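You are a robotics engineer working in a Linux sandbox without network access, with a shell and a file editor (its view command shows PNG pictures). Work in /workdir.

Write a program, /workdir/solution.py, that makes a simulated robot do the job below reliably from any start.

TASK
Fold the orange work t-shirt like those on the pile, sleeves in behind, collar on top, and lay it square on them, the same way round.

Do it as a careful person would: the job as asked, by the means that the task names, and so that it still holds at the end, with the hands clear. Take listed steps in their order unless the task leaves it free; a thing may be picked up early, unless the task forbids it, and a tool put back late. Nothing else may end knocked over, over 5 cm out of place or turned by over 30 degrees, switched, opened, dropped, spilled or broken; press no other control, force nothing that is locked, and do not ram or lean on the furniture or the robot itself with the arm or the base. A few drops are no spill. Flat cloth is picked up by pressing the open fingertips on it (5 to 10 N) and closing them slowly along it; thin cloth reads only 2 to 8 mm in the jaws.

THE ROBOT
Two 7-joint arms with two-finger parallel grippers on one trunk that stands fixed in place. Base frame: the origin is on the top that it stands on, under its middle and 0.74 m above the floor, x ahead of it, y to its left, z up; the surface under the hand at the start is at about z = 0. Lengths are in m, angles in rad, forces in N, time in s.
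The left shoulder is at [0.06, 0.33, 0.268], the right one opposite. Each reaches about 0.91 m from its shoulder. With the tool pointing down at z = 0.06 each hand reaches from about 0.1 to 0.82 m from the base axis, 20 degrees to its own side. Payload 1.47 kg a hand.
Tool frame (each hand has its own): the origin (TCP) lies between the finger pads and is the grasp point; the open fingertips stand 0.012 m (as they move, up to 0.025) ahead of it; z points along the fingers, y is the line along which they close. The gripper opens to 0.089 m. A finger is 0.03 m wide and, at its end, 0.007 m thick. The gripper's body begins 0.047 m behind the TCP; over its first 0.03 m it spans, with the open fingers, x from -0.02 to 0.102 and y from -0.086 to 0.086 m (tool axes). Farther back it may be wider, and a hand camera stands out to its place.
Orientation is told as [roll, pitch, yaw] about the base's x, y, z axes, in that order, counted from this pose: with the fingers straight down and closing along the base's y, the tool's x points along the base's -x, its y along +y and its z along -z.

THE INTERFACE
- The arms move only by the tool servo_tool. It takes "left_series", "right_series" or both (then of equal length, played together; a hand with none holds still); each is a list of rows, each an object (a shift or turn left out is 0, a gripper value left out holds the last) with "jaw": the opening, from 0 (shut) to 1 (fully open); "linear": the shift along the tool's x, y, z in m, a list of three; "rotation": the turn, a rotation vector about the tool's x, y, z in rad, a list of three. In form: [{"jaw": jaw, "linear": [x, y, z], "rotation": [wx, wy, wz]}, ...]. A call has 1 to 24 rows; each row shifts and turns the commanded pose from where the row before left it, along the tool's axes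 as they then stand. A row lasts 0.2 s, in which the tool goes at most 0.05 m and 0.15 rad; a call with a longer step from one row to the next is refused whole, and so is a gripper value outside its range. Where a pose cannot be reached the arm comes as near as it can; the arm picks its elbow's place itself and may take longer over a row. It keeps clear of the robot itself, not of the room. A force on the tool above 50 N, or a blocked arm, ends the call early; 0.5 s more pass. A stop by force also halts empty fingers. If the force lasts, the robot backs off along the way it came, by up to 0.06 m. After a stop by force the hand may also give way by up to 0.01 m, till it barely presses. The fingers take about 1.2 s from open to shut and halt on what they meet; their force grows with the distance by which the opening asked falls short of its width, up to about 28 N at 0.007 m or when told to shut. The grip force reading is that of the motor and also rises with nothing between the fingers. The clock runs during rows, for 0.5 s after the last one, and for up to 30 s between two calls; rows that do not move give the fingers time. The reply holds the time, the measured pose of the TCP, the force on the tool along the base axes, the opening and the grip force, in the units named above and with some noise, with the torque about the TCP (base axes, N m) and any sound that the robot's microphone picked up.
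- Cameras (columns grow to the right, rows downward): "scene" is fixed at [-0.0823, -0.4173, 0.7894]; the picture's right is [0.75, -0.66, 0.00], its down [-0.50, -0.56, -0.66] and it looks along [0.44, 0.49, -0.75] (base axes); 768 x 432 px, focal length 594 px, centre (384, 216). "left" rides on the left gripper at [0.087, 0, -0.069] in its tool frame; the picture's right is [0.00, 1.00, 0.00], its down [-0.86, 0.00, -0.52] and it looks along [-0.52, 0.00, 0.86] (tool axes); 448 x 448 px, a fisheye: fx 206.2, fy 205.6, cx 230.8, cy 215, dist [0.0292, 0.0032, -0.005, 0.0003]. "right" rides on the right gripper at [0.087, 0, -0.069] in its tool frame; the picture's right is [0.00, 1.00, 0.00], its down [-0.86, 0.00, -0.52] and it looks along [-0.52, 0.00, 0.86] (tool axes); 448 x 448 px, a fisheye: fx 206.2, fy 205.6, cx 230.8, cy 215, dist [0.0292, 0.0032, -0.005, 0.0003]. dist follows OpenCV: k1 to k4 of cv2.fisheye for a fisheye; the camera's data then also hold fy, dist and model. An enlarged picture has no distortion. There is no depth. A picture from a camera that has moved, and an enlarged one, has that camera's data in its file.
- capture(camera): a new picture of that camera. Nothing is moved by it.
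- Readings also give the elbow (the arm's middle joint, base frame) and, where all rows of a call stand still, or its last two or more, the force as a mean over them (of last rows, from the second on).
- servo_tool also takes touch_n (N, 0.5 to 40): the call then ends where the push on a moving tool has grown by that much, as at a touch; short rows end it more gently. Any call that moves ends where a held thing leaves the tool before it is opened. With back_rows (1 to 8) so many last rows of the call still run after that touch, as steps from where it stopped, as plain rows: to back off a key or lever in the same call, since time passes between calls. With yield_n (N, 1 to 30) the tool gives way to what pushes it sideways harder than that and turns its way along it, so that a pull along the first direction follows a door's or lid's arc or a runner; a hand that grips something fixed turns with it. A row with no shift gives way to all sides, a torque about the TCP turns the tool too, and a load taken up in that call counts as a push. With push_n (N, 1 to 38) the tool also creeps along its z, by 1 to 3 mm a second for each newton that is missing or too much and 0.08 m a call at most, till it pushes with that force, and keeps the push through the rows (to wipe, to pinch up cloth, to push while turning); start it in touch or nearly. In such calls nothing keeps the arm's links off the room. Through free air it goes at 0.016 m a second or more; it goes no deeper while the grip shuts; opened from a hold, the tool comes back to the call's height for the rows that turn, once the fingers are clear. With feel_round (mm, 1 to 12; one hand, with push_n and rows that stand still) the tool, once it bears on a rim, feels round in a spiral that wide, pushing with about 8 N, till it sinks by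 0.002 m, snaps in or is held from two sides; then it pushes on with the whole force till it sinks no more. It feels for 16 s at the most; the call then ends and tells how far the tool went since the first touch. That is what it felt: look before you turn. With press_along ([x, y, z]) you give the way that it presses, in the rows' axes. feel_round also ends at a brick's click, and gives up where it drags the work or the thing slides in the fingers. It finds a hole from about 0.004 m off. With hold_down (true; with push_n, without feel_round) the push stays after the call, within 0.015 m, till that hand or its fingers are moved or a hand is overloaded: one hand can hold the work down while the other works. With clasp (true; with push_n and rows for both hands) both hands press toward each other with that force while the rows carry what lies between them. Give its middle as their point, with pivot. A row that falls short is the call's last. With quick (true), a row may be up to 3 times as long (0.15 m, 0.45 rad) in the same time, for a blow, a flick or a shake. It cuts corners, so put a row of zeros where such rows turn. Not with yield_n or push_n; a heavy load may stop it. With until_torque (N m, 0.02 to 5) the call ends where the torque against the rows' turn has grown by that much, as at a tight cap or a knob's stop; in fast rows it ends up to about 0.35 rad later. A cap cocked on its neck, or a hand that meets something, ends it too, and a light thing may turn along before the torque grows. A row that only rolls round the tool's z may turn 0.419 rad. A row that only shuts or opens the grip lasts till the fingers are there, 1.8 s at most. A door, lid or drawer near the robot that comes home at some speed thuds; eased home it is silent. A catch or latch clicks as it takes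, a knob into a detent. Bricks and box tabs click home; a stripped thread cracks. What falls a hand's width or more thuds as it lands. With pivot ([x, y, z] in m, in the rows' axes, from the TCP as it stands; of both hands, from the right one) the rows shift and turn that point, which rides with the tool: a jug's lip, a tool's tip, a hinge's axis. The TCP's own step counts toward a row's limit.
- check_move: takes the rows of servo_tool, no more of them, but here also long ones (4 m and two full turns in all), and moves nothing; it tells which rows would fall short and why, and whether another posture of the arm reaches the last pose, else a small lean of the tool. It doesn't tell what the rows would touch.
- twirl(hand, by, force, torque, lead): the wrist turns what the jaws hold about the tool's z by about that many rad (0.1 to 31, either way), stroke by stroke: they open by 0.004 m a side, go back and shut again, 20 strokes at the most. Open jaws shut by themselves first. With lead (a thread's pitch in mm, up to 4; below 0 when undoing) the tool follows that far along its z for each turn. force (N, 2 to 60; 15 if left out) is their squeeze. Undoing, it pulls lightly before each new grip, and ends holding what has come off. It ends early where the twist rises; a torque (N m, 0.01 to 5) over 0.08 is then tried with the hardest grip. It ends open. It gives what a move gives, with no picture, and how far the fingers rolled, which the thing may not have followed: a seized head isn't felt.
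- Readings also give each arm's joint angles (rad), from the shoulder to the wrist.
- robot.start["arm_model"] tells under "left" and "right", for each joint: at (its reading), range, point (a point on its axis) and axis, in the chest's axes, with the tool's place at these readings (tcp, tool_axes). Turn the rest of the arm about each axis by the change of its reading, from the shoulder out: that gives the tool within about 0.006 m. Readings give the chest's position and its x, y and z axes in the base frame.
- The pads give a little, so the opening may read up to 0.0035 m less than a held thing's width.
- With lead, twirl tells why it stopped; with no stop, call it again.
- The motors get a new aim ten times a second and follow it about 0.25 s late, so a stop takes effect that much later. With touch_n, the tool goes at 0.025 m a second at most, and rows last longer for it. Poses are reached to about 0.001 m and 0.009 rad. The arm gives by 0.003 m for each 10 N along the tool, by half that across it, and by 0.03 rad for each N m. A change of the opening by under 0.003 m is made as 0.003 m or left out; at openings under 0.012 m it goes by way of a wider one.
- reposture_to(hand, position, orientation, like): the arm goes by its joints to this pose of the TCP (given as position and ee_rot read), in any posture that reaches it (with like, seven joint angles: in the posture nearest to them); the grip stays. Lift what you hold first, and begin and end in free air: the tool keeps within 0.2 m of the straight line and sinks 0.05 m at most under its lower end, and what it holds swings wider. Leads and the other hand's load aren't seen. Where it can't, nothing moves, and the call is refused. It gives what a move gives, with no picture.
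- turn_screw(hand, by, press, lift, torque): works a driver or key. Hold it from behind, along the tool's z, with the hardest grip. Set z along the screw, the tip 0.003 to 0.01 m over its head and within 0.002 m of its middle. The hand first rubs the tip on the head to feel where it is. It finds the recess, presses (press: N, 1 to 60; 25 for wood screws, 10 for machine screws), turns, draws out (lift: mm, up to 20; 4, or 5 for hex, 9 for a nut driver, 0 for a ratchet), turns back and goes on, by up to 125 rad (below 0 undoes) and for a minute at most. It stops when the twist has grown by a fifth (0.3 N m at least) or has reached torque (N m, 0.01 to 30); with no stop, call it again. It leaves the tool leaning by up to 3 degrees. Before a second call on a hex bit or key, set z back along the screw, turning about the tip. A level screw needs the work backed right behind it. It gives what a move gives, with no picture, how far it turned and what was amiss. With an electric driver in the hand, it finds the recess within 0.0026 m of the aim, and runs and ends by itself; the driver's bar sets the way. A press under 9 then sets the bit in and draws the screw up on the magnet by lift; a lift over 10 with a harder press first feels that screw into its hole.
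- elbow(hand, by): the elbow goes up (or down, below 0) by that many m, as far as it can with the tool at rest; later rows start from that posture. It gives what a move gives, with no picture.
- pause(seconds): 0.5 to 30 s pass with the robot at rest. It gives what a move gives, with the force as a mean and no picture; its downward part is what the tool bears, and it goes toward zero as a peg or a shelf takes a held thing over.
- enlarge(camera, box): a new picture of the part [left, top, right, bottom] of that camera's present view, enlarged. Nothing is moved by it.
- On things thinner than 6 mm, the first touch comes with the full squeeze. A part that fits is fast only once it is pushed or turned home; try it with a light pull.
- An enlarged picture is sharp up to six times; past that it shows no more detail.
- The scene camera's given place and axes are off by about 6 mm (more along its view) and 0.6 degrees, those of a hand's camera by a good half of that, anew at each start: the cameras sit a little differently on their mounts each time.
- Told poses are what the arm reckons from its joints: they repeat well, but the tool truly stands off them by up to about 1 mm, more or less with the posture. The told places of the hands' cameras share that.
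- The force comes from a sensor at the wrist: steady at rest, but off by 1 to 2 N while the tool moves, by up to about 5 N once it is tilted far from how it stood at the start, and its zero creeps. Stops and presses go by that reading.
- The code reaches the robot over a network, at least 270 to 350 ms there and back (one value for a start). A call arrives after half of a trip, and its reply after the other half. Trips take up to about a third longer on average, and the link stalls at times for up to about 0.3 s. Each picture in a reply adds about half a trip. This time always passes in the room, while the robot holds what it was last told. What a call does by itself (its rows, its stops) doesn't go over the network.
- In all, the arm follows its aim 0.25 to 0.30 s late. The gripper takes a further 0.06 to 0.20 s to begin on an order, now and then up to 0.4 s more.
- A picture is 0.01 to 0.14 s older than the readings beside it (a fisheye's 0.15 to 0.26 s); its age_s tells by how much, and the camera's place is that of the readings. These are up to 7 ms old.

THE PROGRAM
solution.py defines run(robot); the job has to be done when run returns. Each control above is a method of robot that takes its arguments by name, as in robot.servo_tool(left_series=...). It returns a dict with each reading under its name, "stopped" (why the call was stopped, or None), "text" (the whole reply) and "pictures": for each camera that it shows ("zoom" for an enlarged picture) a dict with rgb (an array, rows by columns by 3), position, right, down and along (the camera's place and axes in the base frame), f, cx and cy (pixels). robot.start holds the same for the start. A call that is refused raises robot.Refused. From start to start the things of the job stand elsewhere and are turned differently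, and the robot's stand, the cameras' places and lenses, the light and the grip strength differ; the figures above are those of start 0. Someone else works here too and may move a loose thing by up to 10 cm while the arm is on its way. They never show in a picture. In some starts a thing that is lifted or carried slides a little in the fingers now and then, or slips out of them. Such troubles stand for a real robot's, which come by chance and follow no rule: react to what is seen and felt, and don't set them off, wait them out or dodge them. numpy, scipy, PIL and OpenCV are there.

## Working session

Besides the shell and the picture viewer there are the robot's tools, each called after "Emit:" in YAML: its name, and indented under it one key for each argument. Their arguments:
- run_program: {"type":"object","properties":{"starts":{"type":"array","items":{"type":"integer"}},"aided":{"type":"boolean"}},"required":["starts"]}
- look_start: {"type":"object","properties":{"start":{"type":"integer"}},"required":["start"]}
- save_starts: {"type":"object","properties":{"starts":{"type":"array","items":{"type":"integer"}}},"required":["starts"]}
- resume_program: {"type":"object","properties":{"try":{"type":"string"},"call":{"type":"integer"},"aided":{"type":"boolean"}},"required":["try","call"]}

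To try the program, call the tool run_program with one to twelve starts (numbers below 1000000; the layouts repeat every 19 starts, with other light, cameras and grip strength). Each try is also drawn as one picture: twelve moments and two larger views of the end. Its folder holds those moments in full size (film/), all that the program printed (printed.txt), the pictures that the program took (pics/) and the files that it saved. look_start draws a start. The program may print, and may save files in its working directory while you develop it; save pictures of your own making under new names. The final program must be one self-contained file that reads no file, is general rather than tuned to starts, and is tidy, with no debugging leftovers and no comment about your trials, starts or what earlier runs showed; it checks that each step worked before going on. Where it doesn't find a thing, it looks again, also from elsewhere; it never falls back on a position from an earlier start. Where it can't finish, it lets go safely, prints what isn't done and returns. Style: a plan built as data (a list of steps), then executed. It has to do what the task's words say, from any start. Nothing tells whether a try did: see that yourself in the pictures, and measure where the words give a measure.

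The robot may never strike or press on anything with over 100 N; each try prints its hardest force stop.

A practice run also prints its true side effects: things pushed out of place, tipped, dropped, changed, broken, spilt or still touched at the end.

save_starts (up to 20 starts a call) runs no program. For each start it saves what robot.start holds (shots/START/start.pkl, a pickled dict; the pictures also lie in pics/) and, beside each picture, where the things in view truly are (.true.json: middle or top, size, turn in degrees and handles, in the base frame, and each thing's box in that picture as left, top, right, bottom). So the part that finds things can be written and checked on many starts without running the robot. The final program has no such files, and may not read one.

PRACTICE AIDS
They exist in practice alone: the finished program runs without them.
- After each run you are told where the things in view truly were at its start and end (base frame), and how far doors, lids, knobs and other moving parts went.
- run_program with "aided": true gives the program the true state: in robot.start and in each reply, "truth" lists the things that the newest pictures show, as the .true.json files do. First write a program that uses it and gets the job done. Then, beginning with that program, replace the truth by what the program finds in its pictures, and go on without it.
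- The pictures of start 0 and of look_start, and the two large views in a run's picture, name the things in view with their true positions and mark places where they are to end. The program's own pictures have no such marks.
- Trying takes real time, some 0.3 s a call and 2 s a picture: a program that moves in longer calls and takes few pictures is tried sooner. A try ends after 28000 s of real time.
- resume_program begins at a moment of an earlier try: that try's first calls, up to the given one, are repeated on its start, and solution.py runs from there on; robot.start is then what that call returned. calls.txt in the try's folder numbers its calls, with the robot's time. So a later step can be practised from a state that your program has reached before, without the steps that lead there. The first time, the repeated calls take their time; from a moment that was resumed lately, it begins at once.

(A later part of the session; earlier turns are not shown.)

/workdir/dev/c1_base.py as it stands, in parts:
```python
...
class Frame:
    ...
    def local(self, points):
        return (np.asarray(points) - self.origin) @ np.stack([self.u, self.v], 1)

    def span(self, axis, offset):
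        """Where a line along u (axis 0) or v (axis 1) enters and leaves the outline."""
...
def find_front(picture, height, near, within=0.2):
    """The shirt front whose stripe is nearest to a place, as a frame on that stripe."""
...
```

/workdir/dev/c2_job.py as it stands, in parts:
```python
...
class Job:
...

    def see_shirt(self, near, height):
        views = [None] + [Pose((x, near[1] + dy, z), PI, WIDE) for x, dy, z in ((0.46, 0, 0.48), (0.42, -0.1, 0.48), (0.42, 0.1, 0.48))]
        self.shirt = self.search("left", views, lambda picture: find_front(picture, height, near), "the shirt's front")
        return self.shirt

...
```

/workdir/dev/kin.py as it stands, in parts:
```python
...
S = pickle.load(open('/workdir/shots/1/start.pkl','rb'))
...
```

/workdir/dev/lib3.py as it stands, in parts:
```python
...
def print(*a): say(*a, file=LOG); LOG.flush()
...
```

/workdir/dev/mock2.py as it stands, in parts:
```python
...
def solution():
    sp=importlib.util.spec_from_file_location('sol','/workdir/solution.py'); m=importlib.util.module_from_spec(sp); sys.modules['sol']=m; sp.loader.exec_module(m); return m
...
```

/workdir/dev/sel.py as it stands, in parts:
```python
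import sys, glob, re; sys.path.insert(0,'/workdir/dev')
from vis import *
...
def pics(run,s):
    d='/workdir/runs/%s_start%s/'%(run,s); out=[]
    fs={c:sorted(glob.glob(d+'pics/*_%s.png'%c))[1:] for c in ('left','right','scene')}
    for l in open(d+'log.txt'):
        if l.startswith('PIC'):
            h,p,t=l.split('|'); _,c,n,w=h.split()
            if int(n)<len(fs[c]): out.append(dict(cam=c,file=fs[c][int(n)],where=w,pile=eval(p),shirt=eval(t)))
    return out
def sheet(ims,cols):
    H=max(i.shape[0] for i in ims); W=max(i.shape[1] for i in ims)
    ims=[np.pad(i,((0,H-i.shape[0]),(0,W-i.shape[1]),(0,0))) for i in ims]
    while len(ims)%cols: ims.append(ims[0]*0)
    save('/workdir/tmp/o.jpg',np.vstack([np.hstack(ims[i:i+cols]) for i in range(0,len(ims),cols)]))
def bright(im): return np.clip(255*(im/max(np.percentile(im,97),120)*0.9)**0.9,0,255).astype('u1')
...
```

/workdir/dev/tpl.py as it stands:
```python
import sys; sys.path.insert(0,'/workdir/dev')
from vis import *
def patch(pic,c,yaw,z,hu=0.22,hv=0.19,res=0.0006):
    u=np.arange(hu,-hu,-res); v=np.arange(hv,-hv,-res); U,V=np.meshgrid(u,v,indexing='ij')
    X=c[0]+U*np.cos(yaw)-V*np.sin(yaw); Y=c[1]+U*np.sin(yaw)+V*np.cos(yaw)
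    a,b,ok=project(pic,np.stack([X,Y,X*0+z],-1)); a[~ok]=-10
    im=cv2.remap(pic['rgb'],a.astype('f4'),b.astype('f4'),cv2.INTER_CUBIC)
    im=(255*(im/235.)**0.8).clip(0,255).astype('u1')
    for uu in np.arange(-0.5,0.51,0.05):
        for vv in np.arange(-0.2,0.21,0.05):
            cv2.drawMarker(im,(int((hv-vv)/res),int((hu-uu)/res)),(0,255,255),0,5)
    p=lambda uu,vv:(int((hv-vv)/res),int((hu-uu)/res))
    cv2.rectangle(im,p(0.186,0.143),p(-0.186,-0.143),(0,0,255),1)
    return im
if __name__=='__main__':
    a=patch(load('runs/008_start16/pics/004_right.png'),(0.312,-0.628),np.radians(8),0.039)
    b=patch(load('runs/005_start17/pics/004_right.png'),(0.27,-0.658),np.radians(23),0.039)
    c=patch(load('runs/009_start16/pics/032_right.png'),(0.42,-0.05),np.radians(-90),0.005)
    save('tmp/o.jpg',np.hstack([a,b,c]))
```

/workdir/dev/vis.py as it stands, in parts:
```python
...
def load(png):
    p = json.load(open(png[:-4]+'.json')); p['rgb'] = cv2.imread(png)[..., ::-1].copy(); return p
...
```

View /workdir/tmp/o.jpg

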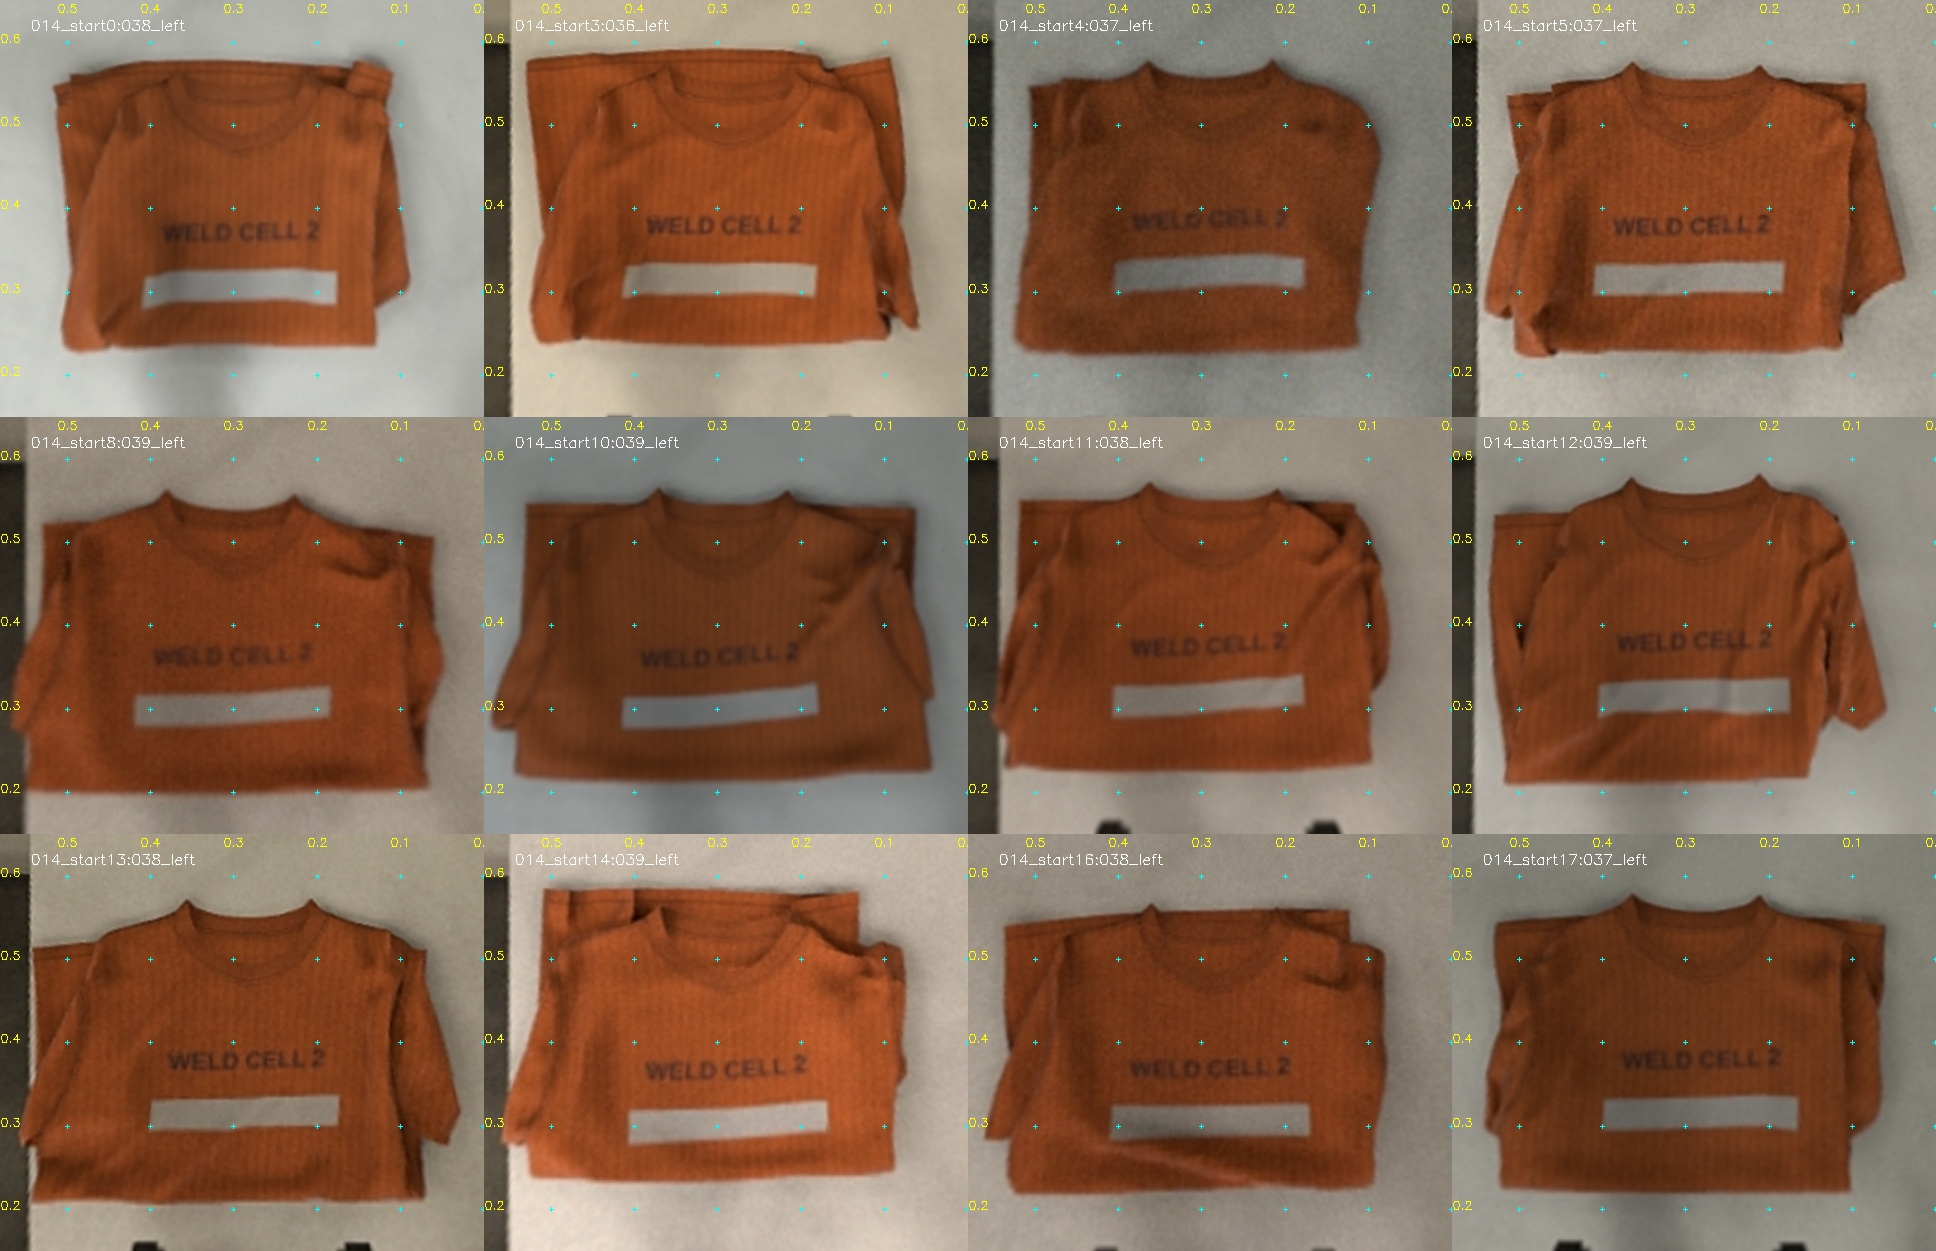

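```bash
cd /workdir && python3 dev/sel.py top:-0.05,0.65,-0.45,0.25,0.0014 015 4 left spread_out 0,1 16 7 9 3
```

```text
(no output)
```

View /workdir/tmp/o.jpg

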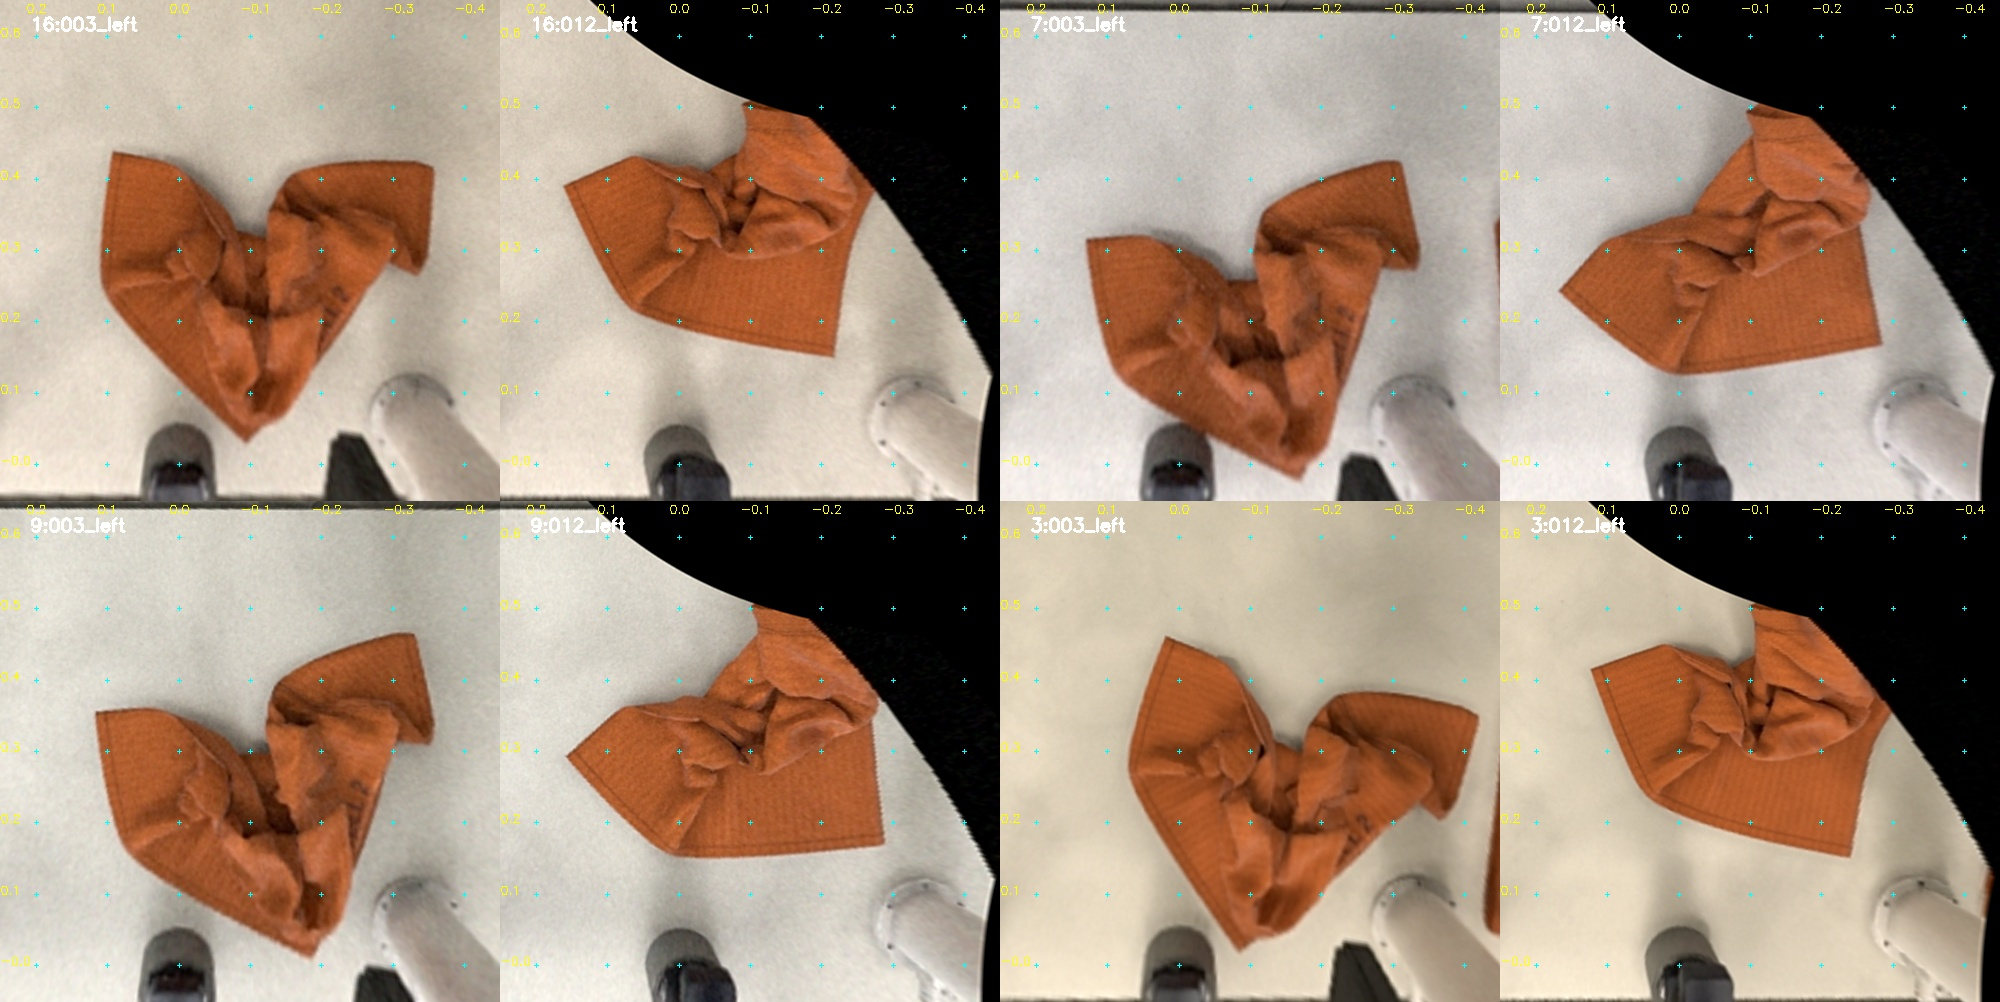

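```bash
cd /workdir && ls runs/014_start17/pics runs/014_start17/film | tr '\n' ' '; python3 - <<'E'
import sys,glob; sys.path.insert(0,'dev')
from sel import *
ims=[]
for s in (17,11,13,4):
    d='runs/014_start%d/pics/'%s
    a=load(sorted(glob.glob(d+'*scene.png'))[1])['rgb']; ims.append(bright(cv2.resize(a[:, :448],(448,448))))
    ims.append(bright(load(sorted(glob.glob(d+'*left.png'))[5])['rgb'])); ims.append(bright(load(sorted(glob.glob(d+'*right.png'))[2])['rgb']))
sheet(ims,3)
E
```

```text
runs/014_start17/film: 00_0s.png 01_14s.png 02_31s.png 03_52s.png 04_64s.png 05_78s.png 06_93s.png 07_108s.png 08_121s.png 09_144s.png 10_160s.png 11_167s.png  runs/014_start17/pics: 000_left.json 000_left.png 000_right.json 000_right.png 000_scene.json 000_scene.png 003_left.json 003_left.png 004_right.json 004_right.png 009_left.json 009_left.png 012_left.json 012_left.png 021_left.json 021_left.png 029_scene.json 029_scene.png 031_left.json 031_left.png 032_right.json 032_right.png 037_left.json 037_left.png 043_right.json 043_right.png 050_right.json 050_right.png 058_scene.json 058_scene.png 060_left.json 060_left.png 064_right.json 064_right.png 071_right.json 071_right.png 076_right.json 076_right.png 077_scene.json 077_scene.png 
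```

View /workdir/tmp/o.jpg

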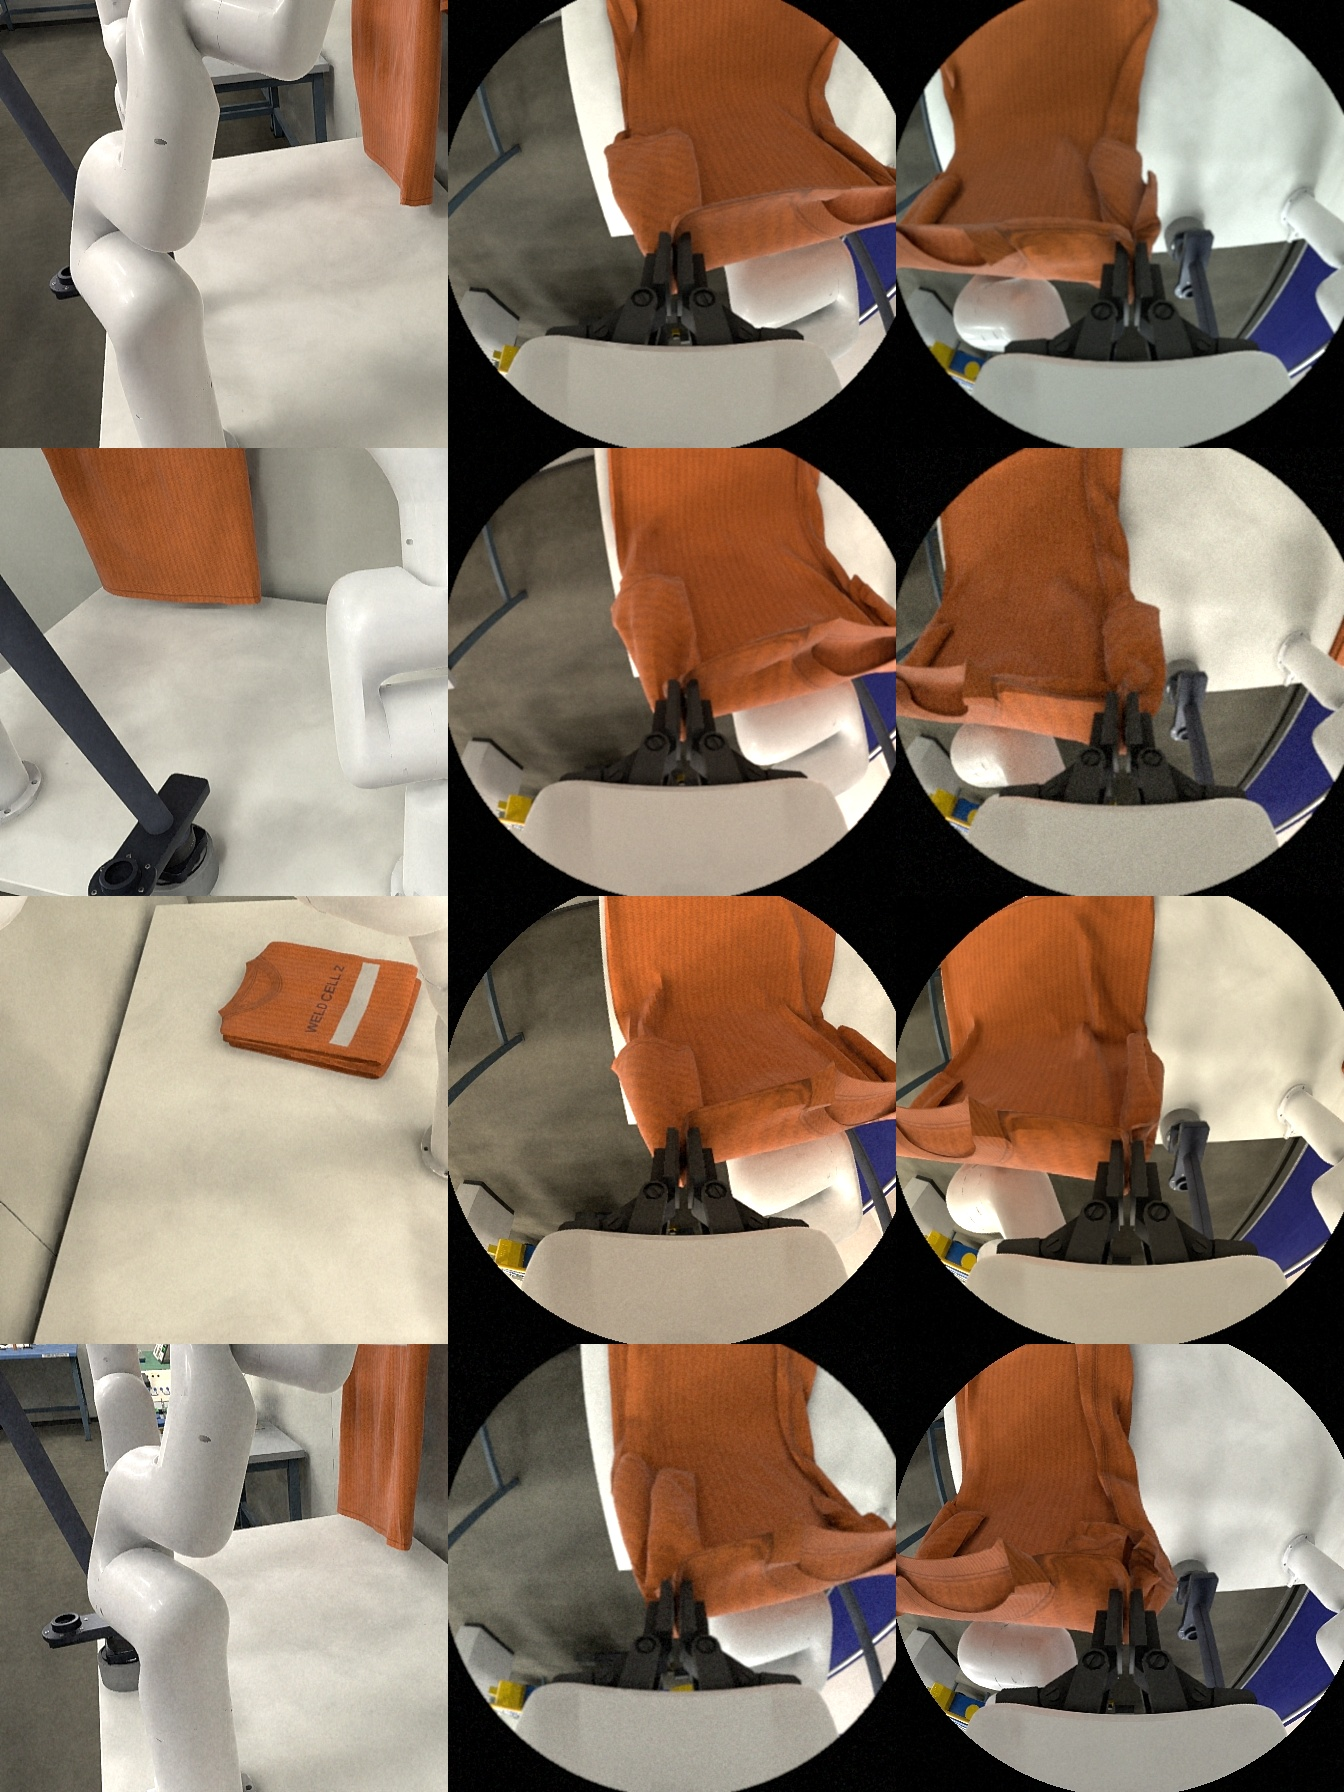

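```bash
cd /workdir && cat > tmp/t1.py <<'E'
import sys,glob; sys.path.insert(0,'/workdir/dev')
from sel import *
import mock2; S=mock2.solution()
for s in (16,7,18,1,2,6,15,14,3,12,0):
    p=[p for p in pics('015',s) if 'see_shirt' in p['where']][1]
    F=S.find_front(load(p['file']),0.01,(0.32,0.28)); c=np.array(p['shirt'][0][0])[:,:2]
    sp=[F.span(0,v)[0] for v in (0.14,0.07,0,-0.07,-0.13)]
    print(s,np.round(F.origin,3),round(np.degrees(F.angle),1),'spine',np.round(sp,3),'est',round(2*np.mean(sp[1:4])+0.406,3),'A,B',F.local(c[:2]).round(3).tolist(),'top',[round(F.span(0,v)[1],3) if (np.abs(F.local(F.outline)[:,1]-v)<0.004).any() else None for v in (0.21,-0.14,-0.16,-0.18,-0.2)])
E
python3 tmp/t1.py
```

```text
16 [0.317 0.288] -2.8 spine [-0.121 -0.119 -0.112 -0.108 -0.105] est 0.18 A,B [[0.147, 0.28], [0.204, -0.163]] top [np.float64(0.159), np.float64(0.205), np.float64(0.206), np.float64(-0.015), None]
7 [0.316 0.281] 0.9 spine [-0.106 -0.108 -0.108 -0.108 -0.103] est 0.19 A,B [[0.197, 0.241], [0.168, -0.026]] top [np.float64(0.199), np.float64(0.226), np.float64(0.218), np.float64(0.189), np.float64(0.153)]
18 [0.338 0.271] 0.9 spine [-0.128 -0.133 -0.136 -0.13  -0.117] est 0.14 A,B [[0.167, 0.192], [0.114, -0.089]] top [np.float64(0.169), np.float64(0.14), None, None, None]
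1 [0.329 0.272] -1.3 spine [-0.118 -0.12  -0.123 -0.123 -0.122] est 0.162 A,B [[0.155, 0.22], [0.158, -0.173]] top [np.float64(0.178), np.float64(0.157), np.float64(0.15), np.float64(0.159), np.float64(0.153)]
2 [0.328 0.272] 0.4 spine [-0.117 -0.112 -0.112 -0.109 -0.109] est 0.184 A,B [[0.143, 0.25], [0.187, -0.171]] top [np.float64(0.178), np.float64(0.213), np.float64(0.191), np.float64(0.19), None]
6 [0.316 0.28 ] -2.2 spine [-0.107 -0.109 -0.114 -0.113 -0.113] est 0.182 A,B [[0.175, 0.21], [0.163, -0.054]] top [np.float64(0.171), np.float64(0.195), np.float64(0.146), None, None]
15 [0.329 0.25 ] 2.0 spine [-0.129 -0.131 -0.13  -0.13  -0.127] est 0.145 A,B [[0.15, 0.236], [0.153, -0.151]] top [np.float64(0.192), np.float64(0.158), np.float64(0.154), None, None]
14 [0.322 0.281] 0.3 spine [-0.105 -0.107 -0.108 -0.11  -0.108] est 0.19 A,B [[0.196, 0.245], [0.194, -0.183]] top [np.float64(0.2), np.float64(0.221), np.float64(0.211), np.float64(0.202), np.float64(0.191)]
3 [0.324 0.275] 2.6 spine [-0.112 -0.109 -0.112 -0.111 -0.115] est 0.184 A,B [[0.184, 0.225], [0.167, -0.187]] top [np.float64(0.184), np.float64(0.221), np.float64(0.212), np.float64(0.196), np.float64(0.063)]
12 [0.329 0.281] 2.1 spine [-0.119 -0.127 -0.132 -0.128 -0.128] est 0.148 A,B [[0.143, 0.228], [0.133, -0.056]] top [np.float64(0.152), np.float64(0.22), np.float64(0.208), np.float64(0.2), np.float64(0.186)]
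0 [0.314 0.282] -0.1 spine [-0.114 -0.112 -0.106 -0.106 -0.106] est 0.19 A,B [[0.173, 0.236], [0.213, -0.121]] top [np.float64(0.178), np.float64(0.216), np.float64(0.203), np.float64(0.007), None]
```

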